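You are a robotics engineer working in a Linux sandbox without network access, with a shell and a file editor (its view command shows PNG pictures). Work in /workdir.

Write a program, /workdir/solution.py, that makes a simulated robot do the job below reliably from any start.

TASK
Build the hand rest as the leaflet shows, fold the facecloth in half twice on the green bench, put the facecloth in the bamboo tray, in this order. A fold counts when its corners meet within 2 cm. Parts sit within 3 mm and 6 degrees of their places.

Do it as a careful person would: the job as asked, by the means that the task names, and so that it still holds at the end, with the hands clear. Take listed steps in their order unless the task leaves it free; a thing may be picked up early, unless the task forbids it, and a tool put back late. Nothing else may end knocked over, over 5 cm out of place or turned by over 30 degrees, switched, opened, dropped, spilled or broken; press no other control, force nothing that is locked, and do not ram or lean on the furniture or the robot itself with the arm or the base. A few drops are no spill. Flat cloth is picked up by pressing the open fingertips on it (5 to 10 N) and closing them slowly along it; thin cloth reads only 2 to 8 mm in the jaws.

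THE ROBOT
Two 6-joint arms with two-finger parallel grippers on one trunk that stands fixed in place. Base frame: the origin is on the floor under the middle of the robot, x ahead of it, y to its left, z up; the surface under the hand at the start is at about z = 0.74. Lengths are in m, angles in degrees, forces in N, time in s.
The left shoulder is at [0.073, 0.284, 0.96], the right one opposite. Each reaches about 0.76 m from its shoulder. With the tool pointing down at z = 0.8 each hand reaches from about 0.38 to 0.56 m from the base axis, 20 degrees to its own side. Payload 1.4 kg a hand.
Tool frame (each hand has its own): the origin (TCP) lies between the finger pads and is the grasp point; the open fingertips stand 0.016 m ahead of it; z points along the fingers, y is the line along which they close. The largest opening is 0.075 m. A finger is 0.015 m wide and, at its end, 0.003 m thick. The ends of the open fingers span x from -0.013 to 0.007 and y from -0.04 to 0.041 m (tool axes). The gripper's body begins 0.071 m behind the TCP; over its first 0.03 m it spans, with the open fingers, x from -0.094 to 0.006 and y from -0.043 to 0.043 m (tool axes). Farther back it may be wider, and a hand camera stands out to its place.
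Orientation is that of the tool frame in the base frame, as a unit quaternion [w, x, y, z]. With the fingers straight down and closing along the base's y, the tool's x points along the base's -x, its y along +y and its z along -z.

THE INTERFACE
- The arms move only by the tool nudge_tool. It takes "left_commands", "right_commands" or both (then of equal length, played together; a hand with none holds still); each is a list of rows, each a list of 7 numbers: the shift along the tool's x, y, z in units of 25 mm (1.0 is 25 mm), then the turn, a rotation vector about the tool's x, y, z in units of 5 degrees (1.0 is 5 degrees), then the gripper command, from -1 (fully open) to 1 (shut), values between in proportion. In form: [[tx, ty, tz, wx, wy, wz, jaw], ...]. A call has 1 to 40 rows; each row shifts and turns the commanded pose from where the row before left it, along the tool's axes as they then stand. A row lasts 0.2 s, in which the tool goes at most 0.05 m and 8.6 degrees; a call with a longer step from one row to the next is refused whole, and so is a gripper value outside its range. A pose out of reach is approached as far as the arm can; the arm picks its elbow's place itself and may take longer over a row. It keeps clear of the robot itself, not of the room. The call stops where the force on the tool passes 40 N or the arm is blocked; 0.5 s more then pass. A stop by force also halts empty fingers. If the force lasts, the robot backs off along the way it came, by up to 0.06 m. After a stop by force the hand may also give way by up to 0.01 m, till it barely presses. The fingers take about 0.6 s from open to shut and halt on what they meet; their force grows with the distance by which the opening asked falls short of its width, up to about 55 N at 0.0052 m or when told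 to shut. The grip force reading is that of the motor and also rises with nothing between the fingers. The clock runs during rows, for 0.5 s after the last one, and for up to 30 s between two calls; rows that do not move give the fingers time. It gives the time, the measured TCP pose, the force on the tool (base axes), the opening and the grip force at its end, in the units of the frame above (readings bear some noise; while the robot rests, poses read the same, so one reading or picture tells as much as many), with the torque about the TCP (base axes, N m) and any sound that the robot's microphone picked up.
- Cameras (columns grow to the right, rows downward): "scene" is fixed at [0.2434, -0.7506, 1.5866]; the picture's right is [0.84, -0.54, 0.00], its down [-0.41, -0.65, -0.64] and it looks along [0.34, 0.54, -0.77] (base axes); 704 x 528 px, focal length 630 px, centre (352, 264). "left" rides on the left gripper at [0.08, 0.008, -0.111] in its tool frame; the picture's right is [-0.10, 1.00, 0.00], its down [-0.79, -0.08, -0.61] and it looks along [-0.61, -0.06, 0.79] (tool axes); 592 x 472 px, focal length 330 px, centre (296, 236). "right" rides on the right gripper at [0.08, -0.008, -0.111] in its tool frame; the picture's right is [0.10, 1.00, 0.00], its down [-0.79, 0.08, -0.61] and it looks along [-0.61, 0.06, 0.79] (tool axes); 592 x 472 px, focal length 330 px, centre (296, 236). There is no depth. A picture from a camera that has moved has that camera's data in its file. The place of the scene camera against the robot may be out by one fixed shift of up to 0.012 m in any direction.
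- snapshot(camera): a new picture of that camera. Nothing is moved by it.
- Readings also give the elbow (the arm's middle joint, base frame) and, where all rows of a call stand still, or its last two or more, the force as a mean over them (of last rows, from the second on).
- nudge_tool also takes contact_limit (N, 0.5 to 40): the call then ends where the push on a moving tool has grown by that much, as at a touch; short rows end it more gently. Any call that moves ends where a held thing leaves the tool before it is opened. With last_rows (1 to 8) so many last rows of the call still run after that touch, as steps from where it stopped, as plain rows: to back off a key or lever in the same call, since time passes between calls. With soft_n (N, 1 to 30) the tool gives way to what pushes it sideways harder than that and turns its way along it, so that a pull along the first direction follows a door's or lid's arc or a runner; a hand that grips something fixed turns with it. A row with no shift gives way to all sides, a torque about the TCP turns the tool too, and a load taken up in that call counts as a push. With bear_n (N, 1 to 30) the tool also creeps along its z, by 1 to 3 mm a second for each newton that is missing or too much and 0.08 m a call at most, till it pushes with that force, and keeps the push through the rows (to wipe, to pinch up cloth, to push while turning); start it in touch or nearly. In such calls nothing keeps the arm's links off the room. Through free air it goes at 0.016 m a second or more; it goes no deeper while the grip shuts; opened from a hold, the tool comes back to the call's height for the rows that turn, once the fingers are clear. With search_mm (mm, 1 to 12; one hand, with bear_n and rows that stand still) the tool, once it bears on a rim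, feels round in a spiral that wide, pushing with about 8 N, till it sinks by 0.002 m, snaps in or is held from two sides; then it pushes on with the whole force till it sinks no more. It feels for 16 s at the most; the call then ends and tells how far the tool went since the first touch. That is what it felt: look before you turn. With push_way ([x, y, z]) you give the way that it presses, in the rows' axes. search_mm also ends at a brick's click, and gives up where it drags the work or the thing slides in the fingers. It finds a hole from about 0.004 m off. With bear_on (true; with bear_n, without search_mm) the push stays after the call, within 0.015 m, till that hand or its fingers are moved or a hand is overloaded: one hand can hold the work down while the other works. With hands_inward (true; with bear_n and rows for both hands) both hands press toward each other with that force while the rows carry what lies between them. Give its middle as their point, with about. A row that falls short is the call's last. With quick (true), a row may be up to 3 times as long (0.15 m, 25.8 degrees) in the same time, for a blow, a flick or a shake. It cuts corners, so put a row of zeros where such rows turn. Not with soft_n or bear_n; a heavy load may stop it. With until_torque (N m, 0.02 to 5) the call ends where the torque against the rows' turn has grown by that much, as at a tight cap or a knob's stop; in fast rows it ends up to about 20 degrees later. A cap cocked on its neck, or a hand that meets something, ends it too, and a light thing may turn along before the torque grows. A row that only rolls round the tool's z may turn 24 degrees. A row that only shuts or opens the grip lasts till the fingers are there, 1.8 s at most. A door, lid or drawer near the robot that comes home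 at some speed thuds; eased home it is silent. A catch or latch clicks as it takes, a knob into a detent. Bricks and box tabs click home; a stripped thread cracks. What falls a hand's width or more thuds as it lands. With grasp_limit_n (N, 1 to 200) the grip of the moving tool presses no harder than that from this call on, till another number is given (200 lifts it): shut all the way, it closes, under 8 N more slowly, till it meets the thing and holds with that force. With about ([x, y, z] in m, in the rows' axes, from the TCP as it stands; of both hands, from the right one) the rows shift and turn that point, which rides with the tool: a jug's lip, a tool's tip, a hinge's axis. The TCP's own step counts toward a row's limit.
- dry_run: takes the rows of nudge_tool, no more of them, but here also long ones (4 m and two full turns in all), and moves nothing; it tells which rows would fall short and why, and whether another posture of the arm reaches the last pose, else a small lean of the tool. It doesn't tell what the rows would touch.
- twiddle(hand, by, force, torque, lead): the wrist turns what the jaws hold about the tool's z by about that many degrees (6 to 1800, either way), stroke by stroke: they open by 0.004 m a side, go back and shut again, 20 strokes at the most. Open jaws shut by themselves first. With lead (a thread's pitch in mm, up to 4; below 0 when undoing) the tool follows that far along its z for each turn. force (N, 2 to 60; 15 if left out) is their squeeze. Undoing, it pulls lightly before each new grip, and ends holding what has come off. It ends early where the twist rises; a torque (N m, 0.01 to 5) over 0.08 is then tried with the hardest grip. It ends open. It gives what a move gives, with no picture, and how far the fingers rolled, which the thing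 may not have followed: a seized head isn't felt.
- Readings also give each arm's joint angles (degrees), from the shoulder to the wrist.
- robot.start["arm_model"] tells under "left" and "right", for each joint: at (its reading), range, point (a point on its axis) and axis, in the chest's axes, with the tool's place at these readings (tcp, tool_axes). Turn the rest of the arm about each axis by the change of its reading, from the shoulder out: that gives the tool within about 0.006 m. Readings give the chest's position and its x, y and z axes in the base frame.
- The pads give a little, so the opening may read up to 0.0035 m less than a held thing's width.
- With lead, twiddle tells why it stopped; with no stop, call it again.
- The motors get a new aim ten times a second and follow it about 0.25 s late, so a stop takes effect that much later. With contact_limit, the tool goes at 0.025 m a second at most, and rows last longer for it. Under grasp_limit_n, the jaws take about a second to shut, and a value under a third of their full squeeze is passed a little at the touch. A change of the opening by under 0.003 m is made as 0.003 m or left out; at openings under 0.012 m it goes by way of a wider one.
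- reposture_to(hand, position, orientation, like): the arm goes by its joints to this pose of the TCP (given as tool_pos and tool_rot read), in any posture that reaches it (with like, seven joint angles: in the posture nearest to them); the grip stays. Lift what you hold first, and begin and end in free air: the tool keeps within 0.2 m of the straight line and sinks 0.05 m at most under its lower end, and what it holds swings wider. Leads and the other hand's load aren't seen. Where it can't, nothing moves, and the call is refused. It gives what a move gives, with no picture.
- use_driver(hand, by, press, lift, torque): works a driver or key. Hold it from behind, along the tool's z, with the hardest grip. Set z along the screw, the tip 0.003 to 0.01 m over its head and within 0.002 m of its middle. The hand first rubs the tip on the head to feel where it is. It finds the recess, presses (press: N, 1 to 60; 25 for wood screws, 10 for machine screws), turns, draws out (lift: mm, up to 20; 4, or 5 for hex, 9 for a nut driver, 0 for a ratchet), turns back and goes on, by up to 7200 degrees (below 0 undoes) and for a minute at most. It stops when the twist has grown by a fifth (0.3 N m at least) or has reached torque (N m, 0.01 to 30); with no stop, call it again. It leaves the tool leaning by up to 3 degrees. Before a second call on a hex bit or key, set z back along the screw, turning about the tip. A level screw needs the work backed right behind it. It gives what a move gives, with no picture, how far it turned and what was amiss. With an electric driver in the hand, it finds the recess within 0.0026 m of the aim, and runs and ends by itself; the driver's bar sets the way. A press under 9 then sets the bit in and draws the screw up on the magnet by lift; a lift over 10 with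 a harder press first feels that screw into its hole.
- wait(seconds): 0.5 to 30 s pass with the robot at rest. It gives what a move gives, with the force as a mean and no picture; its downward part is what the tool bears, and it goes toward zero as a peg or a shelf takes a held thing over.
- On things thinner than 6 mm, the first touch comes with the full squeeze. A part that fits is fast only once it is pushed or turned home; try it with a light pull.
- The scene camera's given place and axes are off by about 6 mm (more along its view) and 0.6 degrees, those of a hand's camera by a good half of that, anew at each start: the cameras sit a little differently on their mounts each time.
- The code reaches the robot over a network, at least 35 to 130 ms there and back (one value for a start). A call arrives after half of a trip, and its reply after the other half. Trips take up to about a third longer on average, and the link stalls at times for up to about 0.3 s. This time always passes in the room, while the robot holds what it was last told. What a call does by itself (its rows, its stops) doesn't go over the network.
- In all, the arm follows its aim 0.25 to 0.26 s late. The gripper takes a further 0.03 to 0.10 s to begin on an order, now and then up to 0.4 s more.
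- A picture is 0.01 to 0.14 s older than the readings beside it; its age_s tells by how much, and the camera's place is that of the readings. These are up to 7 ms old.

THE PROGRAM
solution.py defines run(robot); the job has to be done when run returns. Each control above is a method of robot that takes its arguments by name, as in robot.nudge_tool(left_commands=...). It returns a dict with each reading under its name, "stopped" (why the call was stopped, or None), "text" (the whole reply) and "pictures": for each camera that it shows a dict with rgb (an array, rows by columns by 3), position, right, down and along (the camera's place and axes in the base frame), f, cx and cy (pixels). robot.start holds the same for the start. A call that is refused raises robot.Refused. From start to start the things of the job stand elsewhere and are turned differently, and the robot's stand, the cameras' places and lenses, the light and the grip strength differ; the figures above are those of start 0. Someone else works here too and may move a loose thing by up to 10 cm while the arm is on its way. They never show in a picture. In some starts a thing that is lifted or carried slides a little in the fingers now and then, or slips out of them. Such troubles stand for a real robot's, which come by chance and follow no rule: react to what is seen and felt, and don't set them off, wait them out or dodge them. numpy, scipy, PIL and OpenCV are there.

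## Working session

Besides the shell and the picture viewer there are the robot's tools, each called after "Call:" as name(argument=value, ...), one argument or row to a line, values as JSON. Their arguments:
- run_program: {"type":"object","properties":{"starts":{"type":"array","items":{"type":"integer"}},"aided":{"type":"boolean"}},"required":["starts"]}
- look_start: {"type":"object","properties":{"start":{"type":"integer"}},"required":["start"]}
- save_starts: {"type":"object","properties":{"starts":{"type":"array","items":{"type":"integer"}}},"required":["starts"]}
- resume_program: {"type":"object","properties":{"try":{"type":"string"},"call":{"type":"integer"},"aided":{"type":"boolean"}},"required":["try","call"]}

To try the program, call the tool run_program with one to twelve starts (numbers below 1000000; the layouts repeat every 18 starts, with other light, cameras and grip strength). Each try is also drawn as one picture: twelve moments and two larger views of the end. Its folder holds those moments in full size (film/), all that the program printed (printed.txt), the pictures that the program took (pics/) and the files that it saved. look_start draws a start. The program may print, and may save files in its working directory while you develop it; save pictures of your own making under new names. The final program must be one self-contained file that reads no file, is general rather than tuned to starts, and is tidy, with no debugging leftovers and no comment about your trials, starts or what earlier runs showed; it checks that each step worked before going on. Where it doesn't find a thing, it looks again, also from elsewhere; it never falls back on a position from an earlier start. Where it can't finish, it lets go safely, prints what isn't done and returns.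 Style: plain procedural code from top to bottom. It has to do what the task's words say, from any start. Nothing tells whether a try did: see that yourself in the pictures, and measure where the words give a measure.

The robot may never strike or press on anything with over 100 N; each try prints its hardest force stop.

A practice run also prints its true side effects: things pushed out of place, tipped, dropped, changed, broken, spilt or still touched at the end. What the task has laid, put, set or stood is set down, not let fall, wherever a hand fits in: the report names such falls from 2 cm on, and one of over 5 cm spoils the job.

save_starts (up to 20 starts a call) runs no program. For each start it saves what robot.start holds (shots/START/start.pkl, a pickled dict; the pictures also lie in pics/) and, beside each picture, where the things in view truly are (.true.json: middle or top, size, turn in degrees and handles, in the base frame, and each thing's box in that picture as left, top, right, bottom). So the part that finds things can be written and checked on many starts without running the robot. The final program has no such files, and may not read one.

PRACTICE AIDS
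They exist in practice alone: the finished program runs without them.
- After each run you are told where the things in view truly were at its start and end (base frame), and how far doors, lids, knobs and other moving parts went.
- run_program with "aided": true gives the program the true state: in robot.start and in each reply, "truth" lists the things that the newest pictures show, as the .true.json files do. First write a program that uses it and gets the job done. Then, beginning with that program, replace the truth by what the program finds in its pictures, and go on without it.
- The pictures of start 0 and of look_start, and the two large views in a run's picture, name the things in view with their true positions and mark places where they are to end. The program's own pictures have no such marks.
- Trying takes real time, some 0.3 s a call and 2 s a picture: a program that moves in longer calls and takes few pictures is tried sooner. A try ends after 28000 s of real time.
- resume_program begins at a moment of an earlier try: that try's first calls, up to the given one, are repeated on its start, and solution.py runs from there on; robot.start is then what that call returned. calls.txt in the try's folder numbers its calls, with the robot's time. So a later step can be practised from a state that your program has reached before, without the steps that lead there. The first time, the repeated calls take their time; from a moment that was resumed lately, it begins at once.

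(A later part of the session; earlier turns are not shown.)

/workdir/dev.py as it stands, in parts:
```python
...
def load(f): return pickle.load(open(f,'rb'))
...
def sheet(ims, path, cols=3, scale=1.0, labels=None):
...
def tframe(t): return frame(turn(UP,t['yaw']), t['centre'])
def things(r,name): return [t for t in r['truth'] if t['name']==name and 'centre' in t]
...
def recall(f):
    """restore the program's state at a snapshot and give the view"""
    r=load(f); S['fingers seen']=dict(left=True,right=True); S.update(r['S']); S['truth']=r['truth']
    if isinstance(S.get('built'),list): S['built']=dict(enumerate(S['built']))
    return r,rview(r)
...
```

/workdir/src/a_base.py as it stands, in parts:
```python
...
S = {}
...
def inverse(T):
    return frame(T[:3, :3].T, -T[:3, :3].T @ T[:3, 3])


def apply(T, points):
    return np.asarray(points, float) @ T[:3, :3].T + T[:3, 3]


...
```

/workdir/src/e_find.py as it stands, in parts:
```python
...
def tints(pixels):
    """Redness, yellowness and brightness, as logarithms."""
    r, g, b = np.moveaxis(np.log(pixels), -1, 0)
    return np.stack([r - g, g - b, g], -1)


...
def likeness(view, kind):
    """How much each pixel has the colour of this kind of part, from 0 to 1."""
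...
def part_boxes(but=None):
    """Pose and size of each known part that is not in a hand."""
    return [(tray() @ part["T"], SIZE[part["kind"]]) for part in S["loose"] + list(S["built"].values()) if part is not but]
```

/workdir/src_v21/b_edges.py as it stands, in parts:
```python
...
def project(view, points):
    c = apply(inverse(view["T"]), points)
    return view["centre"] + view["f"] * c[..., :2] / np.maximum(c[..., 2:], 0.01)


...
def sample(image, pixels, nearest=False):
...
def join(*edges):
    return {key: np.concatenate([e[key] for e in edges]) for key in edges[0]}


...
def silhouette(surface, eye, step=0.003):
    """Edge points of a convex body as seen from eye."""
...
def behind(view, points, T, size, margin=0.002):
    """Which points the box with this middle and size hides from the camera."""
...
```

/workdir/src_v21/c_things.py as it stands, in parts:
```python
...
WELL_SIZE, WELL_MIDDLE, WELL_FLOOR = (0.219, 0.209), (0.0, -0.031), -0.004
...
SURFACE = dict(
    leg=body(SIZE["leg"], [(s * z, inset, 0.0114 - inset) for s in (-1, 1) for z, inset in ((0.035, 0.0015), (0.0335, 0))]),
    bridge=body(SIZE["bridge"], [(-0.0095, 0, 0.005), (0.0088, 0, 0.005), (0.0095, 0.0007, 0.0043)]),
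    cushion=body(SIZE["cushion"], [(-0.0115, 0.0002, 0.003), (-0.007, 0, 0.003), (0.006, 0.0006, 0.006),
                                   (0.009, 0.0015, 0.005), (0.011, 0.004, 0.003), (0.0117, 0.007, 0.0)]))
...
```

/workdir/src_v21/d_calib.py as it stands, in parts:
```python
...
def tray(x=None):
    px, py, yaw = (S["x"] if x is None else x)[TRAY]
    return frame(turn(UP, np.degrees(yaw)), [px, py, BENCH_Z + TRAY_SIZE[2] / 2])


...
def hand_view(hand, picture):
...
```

```bash
cd /workdir && cat src/e_find.py && ls runs/036_start55/snap_* | head -40 | xargs -n1 basename | tr '\n' ' '
```

```text
# ---------------------------------------------------------------- finding the tray and the parts

def tray_guesses(view, count=8, step=0.004):
    """Likely poses of the tray, by sliding its outline over the picture as seen from above."""
    grid, pixels, seen = top_view(view, BENCH_Z + TRAY_SIZE[2], (0.0, -0.85), (0.9, 0.85), step)
    flat = cv2.GaussianBlur(np.log(sample(view["smooth"], pixels)), (0, 0), 0.6)
    gx, gy = np.gradient(flat, axis=(0, 1))
    lines = ((gx + 1j * gy) ** 2).sum(2)
    lines *= ndimage.binary_erosion(seen, iterations=2) / (np.abs(lines) + 0.01)
    green = ramp(flat[..., 1] - flat[..., 0], 0, 0.08) * seen
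    layers = [cv2.GaussianBlur(a.astype(np.float32), (0, 0), 1.2) for a in (lines.real, lines.imag, seen, green)]
    upper = TRAY_EDGES["facing"] == 0
    inside = np.array([[x, y, 0] for x in np.linspace(-0.1, 0.1, 7) for y in np.linspace(-0.125, 0.125, 7)])
    found = []
    for yaw in range(0, 360, 4):
        R = turn(UP, yaw)
        normals = (TRAY_EDGES["n"][upper] @ R.T @ [1, 1j, 0]) ** 2
        sums = []
        for layer, points, weights in zip(layers, [TRAY_EDGES["p"][upper]] * 3 + [inside], (normals.real, normals.imag, 1, 1)):
            kernel = np.zeros((95, 95), np.float32)
            np.add.at(kernel, tuple(np.round((points @ R.T)[:, :2] / step + 47).astype(int).T), weights)
            sums.append(cv2.filter2D(layer, -1, kernel, borderType=cv2.BORDER_CONSTANT))
        score = (sums[0] + sums[1] - 3 * sums[3]) / (sums[2] + 120)
        at = np.unravel_index(score.argmax(), score.shape)
        found.append((score[at], yaw, grid[at] - UP * TRAY_SIZE[2] / 2))
    guesses = []
    for _, yaw, p in sorted(found, key=lambda f: -f[0]):
        if all(abs(wrap(yaw - a)) > 6 or np.linalg.norm(p - b) > 0.015 for a, b in guesses):
            guesses.append((yaw, p))
    return [frame(turn(UP, yaw), p) for yaw, p in guesses[:count]]


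def search_tray(view):
    """The best fit of the tray anywhere in a picture whose camera's place is only roughly known."""
    doubt = spread(0.01, 0.01, 0.012, 3.5, 3.5, 3.0)
    fits = [best_fit(view, TRAY_EDGES, guess, doubt, [(guess @ part["T"], np.add(SIZE[part["kind"]], 0.01)) for part in S["built"].values()], 3)
            for guess in tray_guesses(view)]
    return max(fits, key=lambda fit: fit["merit"])


def tints(pixels):
    """Redness, yellowness and brightness, as logarithms."""
    r, g, b = np.moveaxis(np.log(pixels), -1, 0)
    return np.stack([r - g, g - b, g], -1)


def note_bamboo(view):
    """Keep the colour of the tray's deck, against which the parts' colours are judged."""
    spots = apply(tray(), [[x, y, 0.011] for x in np.linspace(-0.1, 0.1, 21) for y in (0.082, 0.09, 0.13, 0.137)])
    pixels = project(view, spots)
    seen = sample(view["free"], pixels, nearest=True) > 0
    for B, size in part_boxes():
        seen &= ~behind(view, spots, B, size)
    if seen.sum() > 20:
        S["bamboo"][view["hand"]] = np.median(tints(sample(view["smooth"], pixels[seen])), axis=0)


def likeness(view, kind):
    """How much each pixel has the colour of this kind of part, from 0 to 1."""
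    if kind not in view:
        red, yellow, light = np.moveaxis(tints(view["smooth"]) - S["bamboo"][view["hand"]], -1, 0)
        brown = red - 0.65 * yellow
        view[kind] = dict(
            leg=ramp(yellow, 0.10, 0.25),
            bridge=ramp(brown, 0.07, 0.14) * ramp(brown, 0.5, 0.4) * ramp(light, 0.2, -0.1),
            cushion=ramp(yellow, -0.045, -0.125) * ramp(red, -0.34, -0.28) * ramp(brown, 0.22, 0.14) * ramp(light, -1.0, -0.6),
        )[kind].astype(np.float32)
    return view[kind]


def colour_match(view, kind, T, blockers):
    """By how much the part's colour is stronger within its outline than round it; 0 if little of it is in view."""
    points = silhouette(SURFACE[kind], apply(inverse(T), view["T"][:3, 3]))
    means = []
    for spots in (np.vstack([points["p"] * 0.4, points["p"] * 0.75]), points["p"] + 0.005 * points["n"]):
        spots = apply(T, spots)
        pixels = project(view, spots)
        seen = sample(view["free"], pixels, nearest=True) > 0
        for B, size in blockers:
            seen &= ~behind(view, spots, B, size)
        if seen.mean() < 0.25:
            return 0.0
        means.append(sample(likeness(view, kind), pixels[seen]).mean())
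    return float(means[0] - means[1])


def floor_under(p):
    """Height of what a part rests on here: the tray's well, its rim and deck, or the bench."""
    local = apply(inverse(tray()), p)[:2]
    if (np.abs(local - WELL_MIDDLE) < np.array(WELL_SIZE) / 2).all():
        return tray()[2, 3] + WELL_FLOOR
    return BENCH_Z + TRAY_SIZE[2] * (np.abs(local) < np.array(TRAY_SIZE[:2]) / 2).all()


def in_axes(R, doubt):
    """A covariance given in outer axes, in the axes of a part that is turned by R."""
    M = np.kron(np.eye(2), R.T)
    return M @ doubt @ M.T


def fit_part(view, kind, T, doubt, blockers):
    """Fit a part near T (doubt in the base's axes); its merit counts both outline and colour."""
    fit = best_fit(view, edges_of(kind), T, in_axes(T[:3, :3], doubt), blockers, 3, 0.92, (0, -0.8, 0.8, -1.6, 1.6))
    fit["colour"] = colour_match(view, kind, fit["T"], blockers)
    fit["good"] = fit["count"] >= 25 and fit["share"] > 0.45 and fit["colour"] > 0.35 and fit["share"] + fit["colour"] > 1.1
    fit["merit"] += fit["colour"]
    return fit


def paint_boxes(image, view, boxes, value):
    for B, size in boxes:
        corners = apply(B, np.array(np.meshgrid(*[(-s / 2, s / 2) for s in size])).reshape(3, -1).T)
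        if apply(inverse(view["T"]), corners)[:, 2].min() > 0.02:
            cv2.fillConvexPoly(image, cv2.convexHull(np.clip(project(view, corners), -3000, 3000).astype(np.int32)), value)


def find_parts(view, kind, blockers):
    """All loose parts of this kind in the picture, standing or lying."""
    like = likeness(view, kind) * view["free"]
    paint_boxes(like, view, blockers, 0)
    votes = (2 * like - 1) * view["free"]
    count, _, stats, middles = cv2.connectedComponentsWithStats(
        cv2.morphologyEx((like > 0.5).astype(np.uint8), cv2.MORPH_OPEN, np.ones((7, 7), np.uint8)))
    found = []
    for k in np.argsort(-stats[1:, 4])[:8] + 1:
        spot = on_plane(view, middles[k], BENCH_Z + 0.02)
        area = stats[k, 4] * (np.linalg.norm(spot - view["T"][:3, 3]) / view["f"]) ** 2
        if np.linalg.norm(spot - tray()[:3, 3]) > 0.33 or spot[0] < 0.17 or not 0.1 < area / (max(SIZE[kind]) * SIZE[kind][1]) < 5:
            continue
        fits = []
        for R0 in (np.eye(3), turn([0, 1, 0] if kind == "leg" else [1, 0, 0], 90)):
            height = np.abs(R0[2]) @ SIZE[kind] / 2
            options = [best_cover(view, votes, kind, turn(UP, yaw) @ R0, height, middles[k])
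                       for yaw in (range(0, 180, 10) if kind != "leg" or R0[2, 2] < 0.5 else [0])]
            T = max(options, key=lambda option: option[0])[1]
            fits.append(fit_part(view, kind, T, spread(0.005, 0.005, 0.001, 0.5, 0.5, 6), blockers))
            fits[-1]["merit"] += 0.25 * R0[2, 2]
        found.append(max(fits, key=lambda fit: fit["merit"]))
        found[-1]["merit"] += 0.4 * (floor_under(found[-1]["T"][:3, 3]) > BENCH_Z)
        log('   cand', kind, [(round(f['share'], 2), round(f['colour'], 2), f['count'], mm(apply(inverse(tray()), f['T'][:3, 3])).tolist()) for f in fits]) if S.get('verbose') else 0  #dev
    kept = []
    for fit in sorted(found, key=lambda fit: -fit["merit"]):
        if fit["good"] and fit["share"] + fit["colour"] > 1.25 and all(np.linalg.norm(fit["T"][:3, 3] - T[:3, 3]) > max(SIZE[kind]) * 0.4 for T in kept):
            kept.append(fit["T"])
    return kept


def best_cover(view, votes, kind, R, height, pixel):
    """Slide a part's outline over the votes near a pixel; gives the votes that it gathers at best, and its pose."""
    def resting(at):
        return frame(R, on_plane(view, at, floor_under(on_plane(view, at, BENCH_Z + 0.015 + height)) + height))
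    coloured = SURFACE[kind][(SURFACE[kind] @ R[2] > 0) | (kind != "cushion")]
    hull = cv2.convexHull((project(view, apply(resting(pixel), coloured)) - pixel).astype(np.float32) / 2)
    reach = int(min(np.abs(hull).max(), 150)) + 2
    shape = np.zeros((2 * reach + 1, 2 * reach + 1), np.float32)
    cv2.fillConvexPoly(shape, np.round(hull + reach).astype(np.int32), 1)
    near = np.arange(-int(1.6 * reach), int(1.6 * reach) + 1) * 2.0
    sums = cv2.matchTemplate(sample(votes, np.stack(np.meshgrid(near, near), -1) + pixel, nearest=True), shape, cv2.TM_CCORR)
    _, most, _, at = cv2.minMaxLoc(sums)
    return most, resting(pixel + near[np.array(at) + reach])


def part_boxes(but=None):
    """Pose and size of each known part that is not in a hand."""
    return [(tray() @ part["T"], SIZE[part["kind"]]) for part in S["loose"] + list(S["built"].values()) if part is not but]
snap_001_right_locate_tray.pkl snap_002_right_locate_tray.pkl snap_003_right_tray_view.pkl snap_004_right_tray_view.pkl snap_005_right_tray_view.pkl snap_006_right_tray_view.pkl snap_007_right_tray_view.pkl snap_008_right_tray_view.pkl snap_009_right_tray_view.pkl snap_010_right_tray_view.pkl snap_011_right_tray_view.pkl snap_012_right_tray_view.pkl snap_013_right_tray_view.pkl snap_014_right_tray_view.pkl snap_015_right_tray_view.pkl snap_016_right_tray_view.pkl snap_017_right_tray_view.pkl snap_018_right_tray_view.pkl snap_019_right_tray_view.pkl snap_020_right_tray_view.pkl snap_021_right_tray_view.pkl snap_022_right_tray_view.pkl snap_023_right_tray_view.pkl snap_024_right_tray_view.pkl snap_025_scene_end.pkl 
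```

```bash
cd /workdir && cat > exp/k55.py <<'E'
exec(open('/workdir/dev.py').read())
fs=[f for f in sorted(glob.glob('/workdir/runs/036_start55/snap_*')) if 'tray_view' in f or 'locate' in f]
ims=[]
for f in [fs[1],fs[3],fs[-5],fs[-1]]:
    r,v=recall(f); ims.append(r['pic']['rgb'])
    print(f[-30:], [(t['name'],t['centre'],t['yaw']) for t in things(r,'walnut bridge')])
sheet(ims,'/workdir/pics/a.png',2,0.9)
E
rm -f pics/a.png; python3 exp/k55.py
```

```text
snap_002_right_locate_tray.pkl [('walnut bridge', [0.42, -0.159, 0.756], 22.0)]
5/snap_004_right_tray_view.pkl [('walnut bridge', [0.42, -0.159, 0.756], 22.0)]
5/snap_020_right_tray_view.pkl [('walnut bridge', [0.42, -0.159, 0.756], 22.0)]
5/snap_024_right_tray_view.pkl [('walnut bridge', [0.42, -0.159, 0.756], 22.0)]
```

View /workdir/pics/a.png

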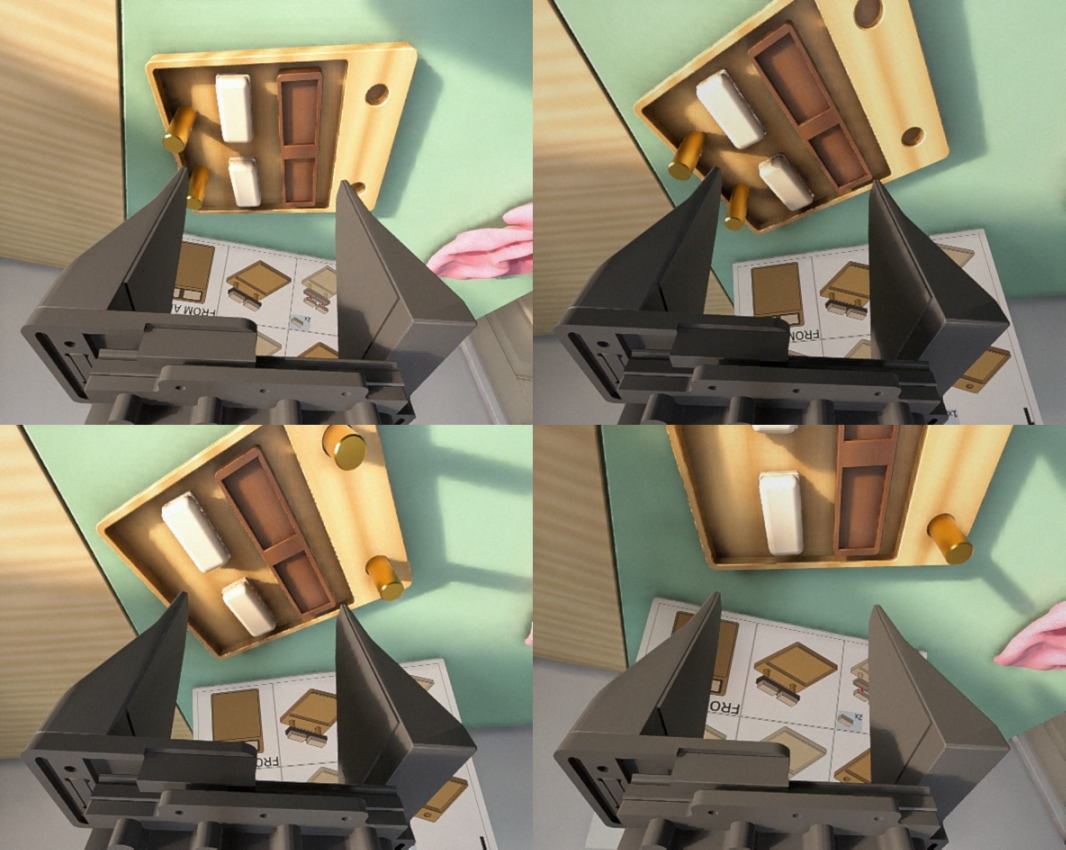

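```bash
cd /workdir && cat > exp/k55.py <<'E'
exec(open('/workdir/dev.py').read())
# tints of parts relative to the deck, over all runs with snaps
import collections
rows=[]
for d in sorted(glob.glob('/workdir/runs/03[456]_start*')):
    fs=[f for f in sorted(glob.glob(d+'/snap_*')) if 'tray_view' in f]
    if not fs: continue
    r,v=recall(fs[0])
    if v['hand'] not in S['bamboo']: continue
    t=things(r,'bamboo tray')
    if not t: continue
    D=tray()@inverse(tframe(t[0]))
    out=[]
    for name,kind in (('walnut bridge','bridge'),('wrist cushion','cushion'),('brass leg','leg')):
        px=[]
        for p in things(r,name):
            T=D@tframe(p)
            pts=silhouette(SURFACE[kind], apply(inverse(T), v['T'][:3,3]))['p']
            sp=project(v,apply(T,np.vstack([pts*0.3,pts*0.5,pts*0.7])))
            ok=sample(v['free'],sp,nearest=True)>0
            px.append(sp[ok])
        px=np.vstack(px) if px else np.zeros((0,2))
        if len(px)<10: out.append(kind[0]+' -'); continue
        tt=tints(sample(v['smooth'],px))-S['bamboo'][v['hand']]
        red,yel,li=np.median(tt,0)
        out.append('%s r%5.2f y%5.2f l%5.2f br%5.2f like %.2f'%(kind[0],red,yel,li,red-0.65*yel,sample(likeness(v,kind),px).mean()))
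    print(d[-11:].ljust(12),np.round(S['bamboo'][v['hand']],2),' | '.join(out))
E
python3 exp/k55.py
```

```text
035_start36  [0.23 0.38 4.92] b r 0.06 y-0.19 l-0.58 br 0.18 like 1.00 | c r-0.13 y-0.26 l 0.47 br 0.04 like 1.00 | l r 0.20 y 0.78 l-0.23 br-0.30 like 1.00
035_start37  [0.16 0.35 5.26] b r 0.12 y-0.12 l-0.86 br 0.19 like 1.00 | c r-0.10 y-0.24 l 0.06 br 0.05 like 1.00 | l r 0.06 y 0.46 l-0.80 br-0.24 like 0.96
035_start38  [0.14 0.26 5.3 ] b r 0.15 y-0.11 l-0.73 br 0.22 like 1.00 | c r-0.06 y-0.14 l 0.05 br 0.03 like 0.90 | l r 0.29 y 0.98 l-0.60 br-0.35 like 1.00
035_start39  [0.26 0.35 4.62] b r 0.08 y-0.14 l-0.68 br 0.17 like 0.96 | c r-0.15 y-0.24 l 0.51 br 0.01 like 1.00 | l r 0.13 y 0.61 l-0.14 br-0.27 like 0.89
035_start40  [0.16 0.3  5.27] b r 0.12 y-0.11 l-0.79 br 0.19 like 0.99 | c r-0.11 y-0.24 l 0.13 br 0.05 like 0.99 | l r 0.15 y 0.51 l-0.77 br-0.18 like 0.99
035_start41  [0.17 0.33 5.36] b r 0.15 y-0.10 l-0.86 br 0.21 like 0.99 | c r-0.10 y-0.24 l-0.01 br 0.06 like 0.99 | l r 0.23 y 0.61 l-0.66 br-0.16 like 0.99
035_start44  [0.15 0.28 5.2 ] b r 0.12 y-0.11 l-1.04 br 0.19 like 0.91 | c r-0.08 y-0.23 l-0.41 br 0.07 like 0.86 | l r 0.19 y 0.62 l-0.62 br-0.22 like 1.00
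035_start47  [0.15 0.29 5.12] b r 0.20 y-0.04 l-0.70 br 0.22 like 0.98 | c r-0.03 y-0.09 l 0.19 br 0.03 like 0.53 | l r 0.28 y 0.62 l-0.88 br-0.12 like 1.00
035_start48  [0.15 0.28 5.37] b r 0.13 y-0.11 l-0.80 br 0.20 like 1.00 | c r-0.11 y-0.24 l 0.08 br 0.04 like 0.97 | l r 0.16 y 0.52 l-0.90 br-0.18 like 0.99
035_start50  [0.21 0.38 4.92] b r 0.07 y-0.16 l-0.45 br 0.18 like 0.92 | c r-0.13 y-0.25 l 0.30 br 0.03 like 0.90 | l r 0.00 y 0.41 l-0.22 br-0.27 like 0.98
035_start51  [0.25 0.43 4.73] b r 0.05 y-0.20 l-0.86 br 0.18 like 0.96 | c r-0.14 y-0.25 l 0.11 br 0.02 like 1.00 | l r 0.10 y 0.49 l-0.30 br-0.22 like 0.84
035_start52  [0.19 0.34 5.15] b r 0.12 y-0.12 l-0.77 br 0.20 like 1.00 | c r-0.11 y-0.25 l 0.10 br 0.05 like 0.93 | l r 0.09 y 0.47 l-0.91 br-0.21 like 0.97
036_start54  [0.22 0.38 4.76] b r 0.06 y-0.16 l-0.77 br 0.17 like 0.99 | c r-0.15 y-0.25 l 0.39 br 0.02 like 1.00 | l r 0.05 y 0.46 l-0.31 br-0.25 like 0.95
036_start55  [0.1  0.34 5.46] b r 0.29 y-0.05 l-0.92 br 0.32 like 1.00 | c r-0.03 y-0.22 l-0.01 br 0.11 like 0.99 | l r 0.32 y 0.61 l-0.77 br-0.07 like 0.98
036_start56  [0.21 0.35 5.22] b - | c r-0.10 y-0.23 l 0.16 br 0.05 like 1.00 | l r 0.24 y 0.81 l-0.59 br-0.29 like 1.00
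036_start57  [0.22 0.31 4.89] b r 0.09 y-0.14 l-0.76 br 0.18 like 0.92 | c r-0.14 y-0.24 l 0.42 br 0.02 like 0.99 | l r 0.15 y 0.61 l-0.16 br-0.25 like 0.93
036_start58  [0.2  0.37 5.3 ] b r 0.15 y-0.09 l-0.86 br 0.21 like 1.00 | c r-0.15 y-0.26 l 0.17 br 0.02 like 0.99 | l r 0.21 y 0.71 l-0.68 br-0.25 like 1.00
036_start59  [0.18 0.32 5.28] b r 0.12 y-0.09 l-0.92 br 0.18 like 0.71 | c r-0.10 y-0.24 l-0.11 br 0.05 like 0.70 | l r 0.12 y 0.20 l-0.72 br-0.00 like 0.51
036_start60  [0.16 0.29 5.31] b r 0.08 y-0.16 l-0.73 br 0.18 like 1.00 | c r-0.10 y-0.22 l-0.12 br 0.04 like 0.99 | l r 0.25 y 0.83 l-0.67 br-0.29 like 0.97
036_start62  [0.16 0.34 5.23] b r 0.14 y-0.11 l-0.94 br 0.21 like 0.97 | c r-0.07 y-0.21 l-0.17 br 0.06 like 0.98 | l r 0.17 y 0.61 l-0.57 br-0.23 like 0.97
036_start65  [0.15 0.27 5.14] b r 0.06 y-0.16 l-0.60 br 0.16 like 0.99 | c r-0.10 y-0.19 l-0.05 br 0.03 like 1.00 | l r 0.22 y 0.63 l-0.66 br-0.20 like 1.00
036_start66  [0.15 0.36 5.35] b r 0.14 y-0.12 l-1.02 br 0.22 like 1.00 | c r-0.12 y-0.27 l-0.16 br 0.06 like 0.99 | l r 0.20 y 0.50 l-1.06 br-0.13 like 0.93
036_start68  [0.18 0.31 4.87] b r 0.06 y-0.15 l-0.63 br 0.16 like 0.96 | c r-0.14 y-0.24 l 0.09 br 0.01 like 0.96 | l r-0.00 y 0.44 l-0.28 br-0.29 like 1.00
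036_start70  [0.19 0.3  5.34] b r 0.14 y-0.11 l-0.82 br 0.21 like 1.00 | c r-0.11 y-0.24 l 0.04 br 0.05 like 1.00 | l r 0.10 y 0.51 l-1.01 br-0.23 like 1.00
```

```bash
cd /workdir && grep -n "smooth" src/*.py | head; cat > exp/k55.py <<'E'
exec(open('/workdir/dev.py').read())
for d in sorted(glob.glob('/workdir/runs/03[456]_start*')):
    fs=[f for f in sorted(glob.glob(d+'/snap_*')) if 'tray_view' in f]
    if not fs: continue
    r,v=recall(fs[0]); H=v['hand']
    T0=tray().copy(); b0=S['bamboo'][H].copy()
    f=[f for f in sorted(glob.glob(d+'/snap_*')) if 'locate' in f and f<fs[0]][-1]
    x=S['x'].copy(); keep={k:S[k] for k in S}
    r=load(f); S['now']=r['now']; v=hand_view(H,r['pic'])
    out=[]
    for pts in ([[x, y, 0.011] for x in np.linspace(-0.1, 0.1, 21) for y in (0.082, 0.09, 0.13, 0.137)],[[x+WELL_MIDDLE[0],y+WELL_MIDDLE[1],WELL_FLOOR] for x in np.linspace(-0.095,0.095,15) for y in np.linspace(-0.09,0.09,15)]):
        px=project(v,apply(tray(),pts)); px=px[sample(v['free'],px,nearest=True)>0]
        c=sample(v['smooth'],px); t=tints(c); br=t[:,0]-0.65*t[:,1]
        out.append('%s br %5.2f [%5.2f %5.2f] R%3.0f sat%.1f'%(np.round(np.median(t,0),2),np.median(br),*np.percentile(br,[25,75]),np.median(c[:,0]),(c[:,0]>238).mean()))
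    print(d[-7:].ljust(8),' | '.join(out))
E
python3 exp/k55.py
```

```text
src/b_edges.py:15:    smooth = cv2.GaussianBlur(rgb.astype(np.float32), (0, 0), 0.8)
src/b_edges.py:16:    return dict(rgb=rgb, smooth=smooth + 12, T=frame(R, picture["position"]), f=picture["f"],
src/b_edges.py:152:    profile = sum(sample(view["smooth"], line + s * along[:, None]) for s in (-2, -0.7, 0.7, 2)) / 4
src/e_find.py:8:    flat = cv2.GaussianBlur(np.log(sample(view["smooth"], pixels)), (0, 0), 0.6)
src/e_find.py:57:        S["bamboo"][view["hand"]] = np.median(tints(sample(view["smooth"], pixels[seen])), axis=0)
src/e_find.py:63:        red, yellow, light = np.moveaxis(tints(view["smooth"]) - S["bamboo"][view["hand"]], -1, 0)
src/h_cloth.py:12:    red, yellow, _ = np.moveaxis(tints(view["smooth"]), -1, 0)
start36  [0.23 0.38 4.92] br -0.03 [-0.04  0.00] R173 sat0.0 | [0.23 0.32 4.92] br  0.01 [-0.02  0.13] R172 sat0.1
start37  [0.16 0.35 5.26] br -0.06 [-0.07 -0.05] R227 sat0.0 | [0.21 0.32 4.62] br -0.01 [-0.05  0.03] R130 sat0.0
start38  [0.14 0.26 5.3 ] br -0.04 [-0.07 -0.02] R231 sat0.4 | [0.22 0.3  4.95] br  0.01 [-0.03  0.15] R174 sat0.0
start39  [0.26 0.35 4.62] br  0.03 [-0.00  0.04] R132 sat0.0 | [0.23 0.31 4.7 ] br  0.03 [-0.01  0.11] R142 sat0.0
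start40  [0.16 0.3  5.27] br -0.04 [-0.04 -0.03] R228 sat0.0 | [0.19 0.25 4.75] br  0.01 [-0.02  0.13] R141 sat0.0
start41  [0.17 0.33 5.36] br -0.05 [-0.05 -0.04] R252 sat0.9 | [0.21 0.26 4.86] br  0.01 [-0.02  0.13] R160 sat0.1
start44  [0.15 0.28 5.2 ] br -0.03 [-0.04 -0.03] R211 sat0.0 | [0.16 0.2  4.84] br  0.01 [-0.02  0.12] R150 sat0.0
start47  [0.15 0.29 5.12] br -0.03 [-0.04 -0.03] R195 sat0.0 | [0.24 0.32 4.74] br -0.01 [-0.03  0.11] R143 sat0.1
start48  [0.15 0.28 5.37] br -0.03 [-0.03 -0.02] R251 sat1.0 | [0.2  0.24 4.63] br  0.02 [ 0.01  0.14] R128 sat0.0
start50  [0.21 0.38 4.92] br -0.03 [-0.05 -0.02] R170 sat0.0 | [0.19 0.29 4.89] br -0.01 [-0.05  0.09] R164 sat0.1
start51  [0.25 0.43 4.73] br -0.03 [-0.05 -0.02] R147 sat0.0 | [0.19 0.29 4.77] br -0.02 [-0.05  0.10] R143 sat0.0
start52  [0.19 0.34 5.15] br -0.03 [-0.04 -0.03] R210 sat0.0 | [0.25 0.3  4.42] br  0.03 [ 0.01  0.14] R109 sat0.0
start54  [0.22 0.38 4.76] br -0.02 [-0.05 -0.01] R147 sat0.0 | [0.21 0.33 4.79] br -0.01 [-0.05  0.07] R153 sat0.0
start55  [0.1  0.34 5.46] br -0.12 [-0.13 -0.11] R261 sat1.0 | [0.27 0.35 4.7 ] br  0.01 [-0.02  0.15] R149 sat0.2
start56  [0.21 0.35 5.22] br -0.02 [-0.03 -0.01] R227 sat0.0 | [0.25 0.35 4.73] br  0.03 [-0.02  0.16] R146 sat0.0
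start57  [0.22 0.31 4.89] br  0.02 [-0.01  0.04] R168 sat0.1 | [0.21 0.27 5.02] br  0.01 [-0.01  0.13] R188 sat0.2
start58  [0.2  0.37 5.3 ] br -0.04 [-0.05 -0.04] R242 sat0.8 | [0.24 0.34 4.96] br -0.01 [-0.04  0.13] R180 sat0.1
start59  [0.18 0.32 5.28] br -0.03 [-0.03 -0.02] R236 sat0.4 | [0.2  0.24 4.77] br  0.02 [-0.01  0.12] R147 sat0.0
start60  [0.16 0.29 5.31] br -0.02 [-0.03 -0.02] R241 sat0.6 | [0.21 0.29 4.77] br  0.02 [-0.02  0.15] R142 sat0.1
start62  [0.16 0.34 5.23] br -0.06 [-0.06 -0.05] R220 sat0.0 | [0.18 0.25 4.96] br -0.01 [-0.03  0.11] R170 sat0.1
start65  [0.15 0.27 5.14] br -0.02 [-0.03 -0.02] R199 sat0.0 | [0.19 0.26 4.6 ] br  0.01 [-0.03  0.10] R120 sat0.0
start66  [0.15 0.36 5.35] br -0.08 [-0.09 -0.07] R248 sat0.6 | [0.21 0.3  4.6 ] br -0.02 [-0.04  0.12] R125 sat0.0
start68  [0.18 0.31 4.87] br -0.02 [-0.05 -0.01] R156 sat0.0 | [0.16 0.25 4.89] br -0.02 [-0.06  0.07] R158 sat0.1
start70  [0.19 0.3  5.34] br -0.00 [-0.00  0.00] R255 sat1.0 | [0.24 0.26 4.64] br  0.06 [ 0.04  0.16] R133 sat0.0
```

```bash
cd /workdir && python3 - <<'E'
import re
p='src/e_find.py'; s=open(p).read()
old=s[s.index('def note_bamboo'):s.index('def likeness')]
new='''def tints_at(view, spots):
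    """The tints of those places on the tray that the picture shows."""
    spots = apply(tray(), spots)
    pixels = project(view, spots)
    seen = sample(view["free"], pixels, nearest=True) > 0
    for B, size in part_boxes():
        seen &= ~behind(view, spots, B, size)
    return tints(sample(view["smooth"], pixels))[seen]


def note_bamboo(view):
    """Keep the colour of the tray's deck, against which the parts' colours are judged.
    Where bright light has washed the red out of it, the well's floor tells how much is missing."""
    deck = tints_at(view, [[x, y, 0.011] for x in np.linspace(-0.1, 0.1, 21) for y in (0.082, 0.09, 0.13, 0.137)])
    floor = tints_at(view, [[*np.add(WELL_MIDDLE, (x, y)), WELL_FLOOR] for x in np.linspace(-0.09, 0.09, 15) for y in np.linspace(-0.09, 0.09, 15)])
    if min(len(deck), len(floor)) > 20:
        deck = np.median(deck, axis=0)
        deck[0] += max(np.median((floor - deck) @ [1, -0.65, 0]) - 0.045, 0)
        S["bamboo"][view["hand"]] = deck


'''
open(p,'w').write(s.replace(old,new))
E
grep -v "TRUTH" runs/036_start65/log.txt | grep -v "  tray \|closed\|eased" | cut -c1-200 | sed -n '22,80p'
```

```text
[  72.0] pressed    r p=[ 0.2391 -0.149   0.7954] err=[ 0.2 -0.1 16.8] rot=[-0.5  0.3  0.1] F=[0.2, -2.1, 21.2] open=0.0226 ff=59.3 stop=None
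[  72.0]   high -1.7 [ 0.  -0.  -1.7  0.5  0.4 -0.1]
[  77.7]   sits 0 0.96 73 1.0 [-0.8 -1.3 -0.7 -1.1  0.3  0.1] off 0.5 [([-70.6, 110.6, 31.0], 63, 0), ([69.4, 111.1, 31.0], 1, 0)]
[  77.7]   sits 1 0.93 73 1.0 [ 0.4 -0.9 -0.3 -0.3 -0.4 -0.1] off 0.6 [([-70.6, 110.6, 31.0], 63, 0), ([69.4, 111.1, 31.0], 1, 0)]
[  77.7] ===== 2 bridge right 178 [ 0.4 24.8  6. ] lean 25.0
[  82.3]   part 0.78 280 0.96 [-0.4 -0.4 -0.1  0.  -0.1 -0.2] err [-0.7 -0.6  0.9]
[  85.7]   part 0.72 205 0.86 [ 0.3  0.2 -1.  -0.1 -0.1 -0.1] err [-0.4 -0.4 -0.1]
[  89.4]   cut short: stopped in row 5 (right hand): the held thing left the tool; the commanded pose is now the
[  97.8]   loose [('b', [-0.3, 25.3, 6.6], 1.0), ('c', [-56.6, -52.7, 7.5], 1.0), ('c', [57.0, -52.4, 7.7], 1.0)]
[  97.8] ===== 2 bridge right 171 [-0.3 25.3  6.6] lean 25.0
[ 102.8]   part 0.85 292 0.96 [-0.1 -0.3 -0.1 -0.   0.1 -0.4] err [-0.7 -1.   1.5]
[ 106.2]   part 0.69 203 0.87 [ 0.7 -0.1 -0.3 -0.   0.   0.1] err [ 0.  -1.   1.2]
[ 110.8]   hand [(0.8, 158, 1.67, [-1.4, 1.3, -0.2]), (0.82, 161, 1.68, [-2.1, 2.4, 0.5])]  err [ 0.5 -1.2 -0.4]
[ 112.5]   hand [(0.75, 158, 1.63, [-1.3, 1.2, -0.1]), (0.8, 162, 1.67, [-2.0, 2.3, 0.6])]  err [ 0.4 -0.9 -1.3]
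[ 114.1]   hand [(0.73, 158, 1.6, [-1.3, 1.2, -0.2]), (0.81, 162, 1.68, [-1.9, 2.1, 0.3])]  err [ 0.5 -1.1 -0.3]
[ 117.0]   over [-0.1  0.7 13.4  0.2  0.4  0.3]
[ 119.2] pressed    r p=[ 0.2153 -0.2144  0.8281] err=[ 1.1  0.9 16.6] rot=[0.  0.2 0.2] F=[1.0, 1.8, 11.5] open=0.0499 ff=60.4 stop=None
[ 119.2]   high -1.4 [-0.2 -1.  -1.4 -0.3  0.9  0.1]
[ 127.8]   sits 2 0.9 334 1.0 [-0.  -0.7  0.7 -2.1 -0.1  0. ] off 1.2 [([-0.6, 110.9, 65.0], 0, 0)]
[ 127.8] ===== 3 cushion right 1024 [-56.6 -52.7   7.5] lean 0.0
[ 131.8]   loose [('c', [56.8, -51.6, 7.9], 1.0), ('c', [-55.7, -51.8, 7.5], 1.0)]
[ 131.8] ===== 3 cushion right 1023 [-55.7 -51.8   7.5] lean 0.0
[ 133.9]   loose [('c', [56.6, -51.2, 7.9], 1.0), ('c', [-55.5, -51.6, 7.3], 1.0)]
[ 133.9] ===== 3 cushion right 1024 [-55.5 -51.6   7.3] lean 0.0
[ 136.0]   loose [('c', [56.6, -51.5, 8.0], 1.0), ('c', [-55.7, -51.8, 7.4], 1.0)]
[ 136.0] ===== 3 cushion right 1024 [-55.7 -51.8   7.4] lean 0.0
[ 138.2]   loose [('c', [56.5, -51.5, 7.9], 1.0), ('c', [-55.4, -51.7, 7.3], 1.0)]
[ 138.2] ===== 3 cushion right 1023 [-55.4 -51.7   7.3] lean 0.0
[ 140.4]   loose [('c', [56.8, -51.1, 7.9], 1.0), ('c', [-55.2, -51.6, 7.3], 1.0)]
[ 140.4] ===== 3 cushion right 1024 [-55.2 -51.6   7.3] lean 0.0
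[ 142.5]   loose [('c', [56.5, -51.4, 8.0], 1.0), ('c', [-55.6, -51.6, 7.5], 1.0)]
[ 142.5] ===== 3 cushion right 1023 [-55.6 -51.6   7.5] lean 0.0
[ 144.7]   loose [('c', [-55.3, -51.8, 7.4], 1.0), ('c', [56.9, -51.5, 8.0], 1.0)]
[ 144.7] ===== 3 cushion right 1023 [-55.3 -51.8   7.4] lean 0.0
[ 146.8]   loose [('c', [56.6, -51.2, 8.0], 1.0), ('c', [-55.1, -51.6, 7.2], 1.0)]
[ 146.8] ===== 3 cushion right 1023 [-55.1 -51.6   7.2] lean 0.0
[ 149.1]   loose [('c', [56.8, -51.3, 8.0], 1.0), ('c', [-55.0, -51.8, 7.2], 1.0)]
[ 149.1] ===== 3 cushion right 1023 [-55.  -51.8   7.2] lean 0.0
[ 149.1] FAILED the hand rest is not complete
```

```bash
cd /workdir && cat src/f_reach.py && grep -h "=====" runs/*_start{11,29,47,65}/log.txt | cut -c1-70 | sort -k4,4 -s | awk '{print $3,$4,$5,$6,$7}' | tr '\n' ';'
```

```text
# ---------------------------------------------------------------- moving among things

def box_points(low, high, step):
    grid = np.stack(np.meshgrid(*[np.linspace(a, b, int((b - a) / step) + 2) for a, b in zip(low, high)]), -1).reshape(-1, 3)
    return grid[(np.isclose(grid, low) | np.isclose(grid, high)).any(1)]


FINGER_POINTS = np.vstack([FINGER_OUT[:1], FINGER_IN[:2], walk(FINGER_OUT, 0.008)[0], walk(FINGER_IN, 0.008)[0]])
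BODY_POINTS = np.vstack([box_points((-0.094, -0.055, -0.10), (0.008, 0.055, -0.071), 0.022),
                         box_points((-0.08, -0.036, -0.21), (-0.008, 0.036, -0.13), 0.04),
                         box_points((0.03, -0.025, -0.135), (0.10, 0.025, -0.095), 0.03)])


def gripper_points(width):
    finger = FINGER_POINTS + [0, width / 2, 0]
    return np.vstack([finger, finger * [1, -1, 1], BODY_POINTS])


OPEN_GRIPPER = gripper_points(MAX_OPENING)


def slack(hand, T):
    """Degrees left to the nearest joint stop; a nearly straight arm and the robot's own stand count as stops."""
    arm, (q, stretch), points = S["arm"][hand], joints(hand, T), apply(T, OPEN_GRIPPER)
    q = q - np.degrees(S["x"][ARM[hand]][JOINTS]) * [arm["sign"], 1, 1, 1, arm["sign"], arm["sign"]]
    stand = np.maximum(np.maximum(points[:, 0] - 0.167, points[:, 2] - 0.877), np.abs(points[:, 1]) - 0.425).min()
    column = np.linalg.norm(points[:, :2] - arm["base"][:2], axis=1).min() - 0.078
    elbow = 150 + 16 * ramp(T[2, 3], 0.9, 0.84) - q[2]
    return min((q - arm["range"][:, 0]).min(), (arm["range"][:, 1] - q).min(), elbow, 1000 * min(stretch - 0.008, stand, column))


def within_reach(hand, T):
    """T, with the tool leaning outward as little as the arm needs to get there."""
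    axis = way(heading_of(T[:3, 3] - S["arm"][hand]["base"]) - 90)
    options = [frame(turn(axis, lean) @ T[:3, :3], T[:3, 3]) for lean in range(0, 43, 3)]
    return max(options, key=lambda P: min(slack(hand, P), 3.0))


def rest_box():
    """The room that the finished hand rest takes up."""
    return tray() @ frame(np.eye(3), REST_BOX[0]), REST_BOX[1]


def obstacles(but=None):
    if not S["bamboo"]:
        return []
    parts = [rest_box()] if len(S["built"]) == len(SEATS) else part_boxes(but)
    return parts + [(tray() @ frame(np.eye(3), middle), size) for middle, size in TRAY_BOXES]


def gap_to(points, B, size):
    gap = np.abs((points - B[:3, 3]) @ B[:3, :3]) - np.array(size) / 2
    return (np.linalg.norm(np.maximum(gap, 0), axis=1) + np.minimum(gap.max(1), 0)).min()


def clearance(points, boxes):
    """The least distance from these points to the boxes and the bench."""
    return min([points[:, 2].min() - BENCH_Z] + [gap_to(points, *box) for box in boxes])


def go(hand, *goals, **options):
    """Straight legs to true poses."""
    return move(hand, *[reading_for(hand, goal) for goal in goals], **options)


def travel(hand, goal, load=None, width=None, speed=0.2, but=None):
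    """Rise as little as is needed to clear everything, swing over, and come down to goal."""
    boxes, points = obstacles(but), gripper_points(max(S["jaw"][hand], opening(hand), width or 0))
    if S["cloth"]:
        boxes.append((frame(np.eye(3), S["cloth"]["middle"]), (0.36, 0.36, 0.07)))
    points = points if load is None else np.vstack([points, load])
    for _ in range(3):
        start = here(hand)
        for height in np.arange(min(start[2, 3], goal[2, 3]), 1.2, 0.01):
            A, B = (within_reach(hand, shifted(T, UP * (height - T[2, 3]))) if height > T[2, 3] else T for T in (start, goal))
            path = sweep(hand, A, B)
            checks = [blend(P, Q, s) for P, Q in zip([A] + path, path) for s in (0, 0.5, 1)]
            if all(clearance(apply(T, points), boxes) > 0.014 for T in checks):
                break
        A, B = reading_for(hand, A), reading_for(hand, B)
        if height > start[2, 3] and width and start[2, 3] < BENCH_Z + 0.06:
            move(hand, A, speed=speed)
        reply = move(hand, *[A][:int(height > start[2, 3])], *sweep(hand, A, B), speed=speed, width=width)
        if not (reply["short"] or reply["stopped"]) or np.linalg.norm(pose(hand)[:3, 3] - B[:3, 3]) < 0.02:
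            return go(hand, goal, speed=speed) if height > goal[2, 3] else reply
    return reply


def correct(hand, goal):
    """Add what the soft arm still lacks of goal to its command."""
    miss = offset(pose(hand), reading_for(hand, goal))
    return move(hand, S["aim"][hand] @ nudge(miss), speed=0.06)


def settle(hand, goal, within=0.0012, tries=3):
    for _ in range(tries):
        miss = offset(here(hand), goal)
        if np.linalg.norm(miss[:3]) + 0.04 * np.linalg.norm(miss[3:]) < within or correct(hand, goal)["stopped"]:
            break


def ease_off(hand):
    """Take the push off what the hand bears on: a stop on touch sets its command to where it is."""
    for _ in range(3):
        if move(hand, shifted(S["aim"][hand], -0.008 * UP), speed=0.02, contact_limit=0.5)["stopped"]:
            break


def rise(hand, height, speed=0.08):
    """Lift straight up by at least about this much."""
    top = pose(hand)[2, 3] + height
    for _ in range(4):
        if pose(hand)[2, 3] < top - 0.006:
            reply = move(hand, shifted(S["aim"][hand], (top - pose(hand)[2, 3]) * UP), speed=speed)
            if reply["stopped"] or reply["short"]:
                break


def vantage(hand, target, distance, swing=0.0):
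    """A pose from which the hand's camera sees target above the fingers, or as near to one as the arm gets."""
    base, options = S["arm"][hand]["base"], []
    for more in np.arange(0, 0.3, 0.03):
        for pitch in range(-20, 45, 5):
            T = down_pose([0, 0, 0], heading_of(target - base) + swing, pitch)
            T = shifted(T, target - apply(T @ S["mount"][hand], (distance + more) * unit([0, -0.27, 1])))
            room = min(slack(hand, T) - 8, 500 * (np.linalg.norm((T[:3, 3] - base)[:2]) - 0.16), 500 * (T[0, 3] - 0.16))
            options.append((abs(pitch) + 300 * more - 20 * min(room, 0), T))
    return min(options, key=lambda option: option[0])[1]


def parking(hand):
    base = S["arm"][hand]["base"]
    heading = 45 * np.sign(base[1])
    return down_pose(base * [1, 1, 0] + 0.24 * way(heading) + 0.97 * UP, heading)


def park(hand):
    if np.linalg.norm(here(hand)[:3, 3] - parking(hand)[:3, 3]) > 0.04:
        travel(hand, parking(hand), width=MAX_OPENING, speed=0.25)


def other(hand):
    return HANDS[1 - HANDS.index(hand)]
===== 0 leg right 8;===== 0 leg right 4;===== 0 leg right 4;===== 0 leg right 4;===== 0 leg right 4;===== 0 leg right 9;===== 0 leg right 8;===== 0 leg right 9;===== 0 leg right 4;===== 0 leg right 4;===== 0 leg right 4;===== 0 leg right 4;===== 0 leg right 4;===== 0 leg right 4;===== 0 leg right 112;===== 0 leg right 54;===== 0 leg right 188;===== 0 leg right 265;===== 0 leg right 145;===== 0 leg right 179;===== 0 leg right 189;===== 0 leg right 121;===== 0 leg right 116;===== 0 leg right 115;===== 0 leg right 1077;===== 0 leg right 395;===== 0 leg right 119;===== 0 leg right 118;===== 0 leg right 119;===== 0 leg right 103;===== 1 leg right 13;===== 1 leg right 13;===== 2 bridge right 196;===== 2 bridge right 178;===== 2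 bridge right 171;===== 3 cushion right 1024;===== 3 cushion right 1024;===== 3 cushion right 1023;===== 3 cushion right 1024;===== 3 cushion right 1024;===== 3 cushion right 1023;===== 3 cushion right 1024;===== 3 cushion right 1023;===== 3 cushion right 1023;===== 3 cushion right 1023;===== 3 cushion right 1023;===== 4 cushion right 17;
```

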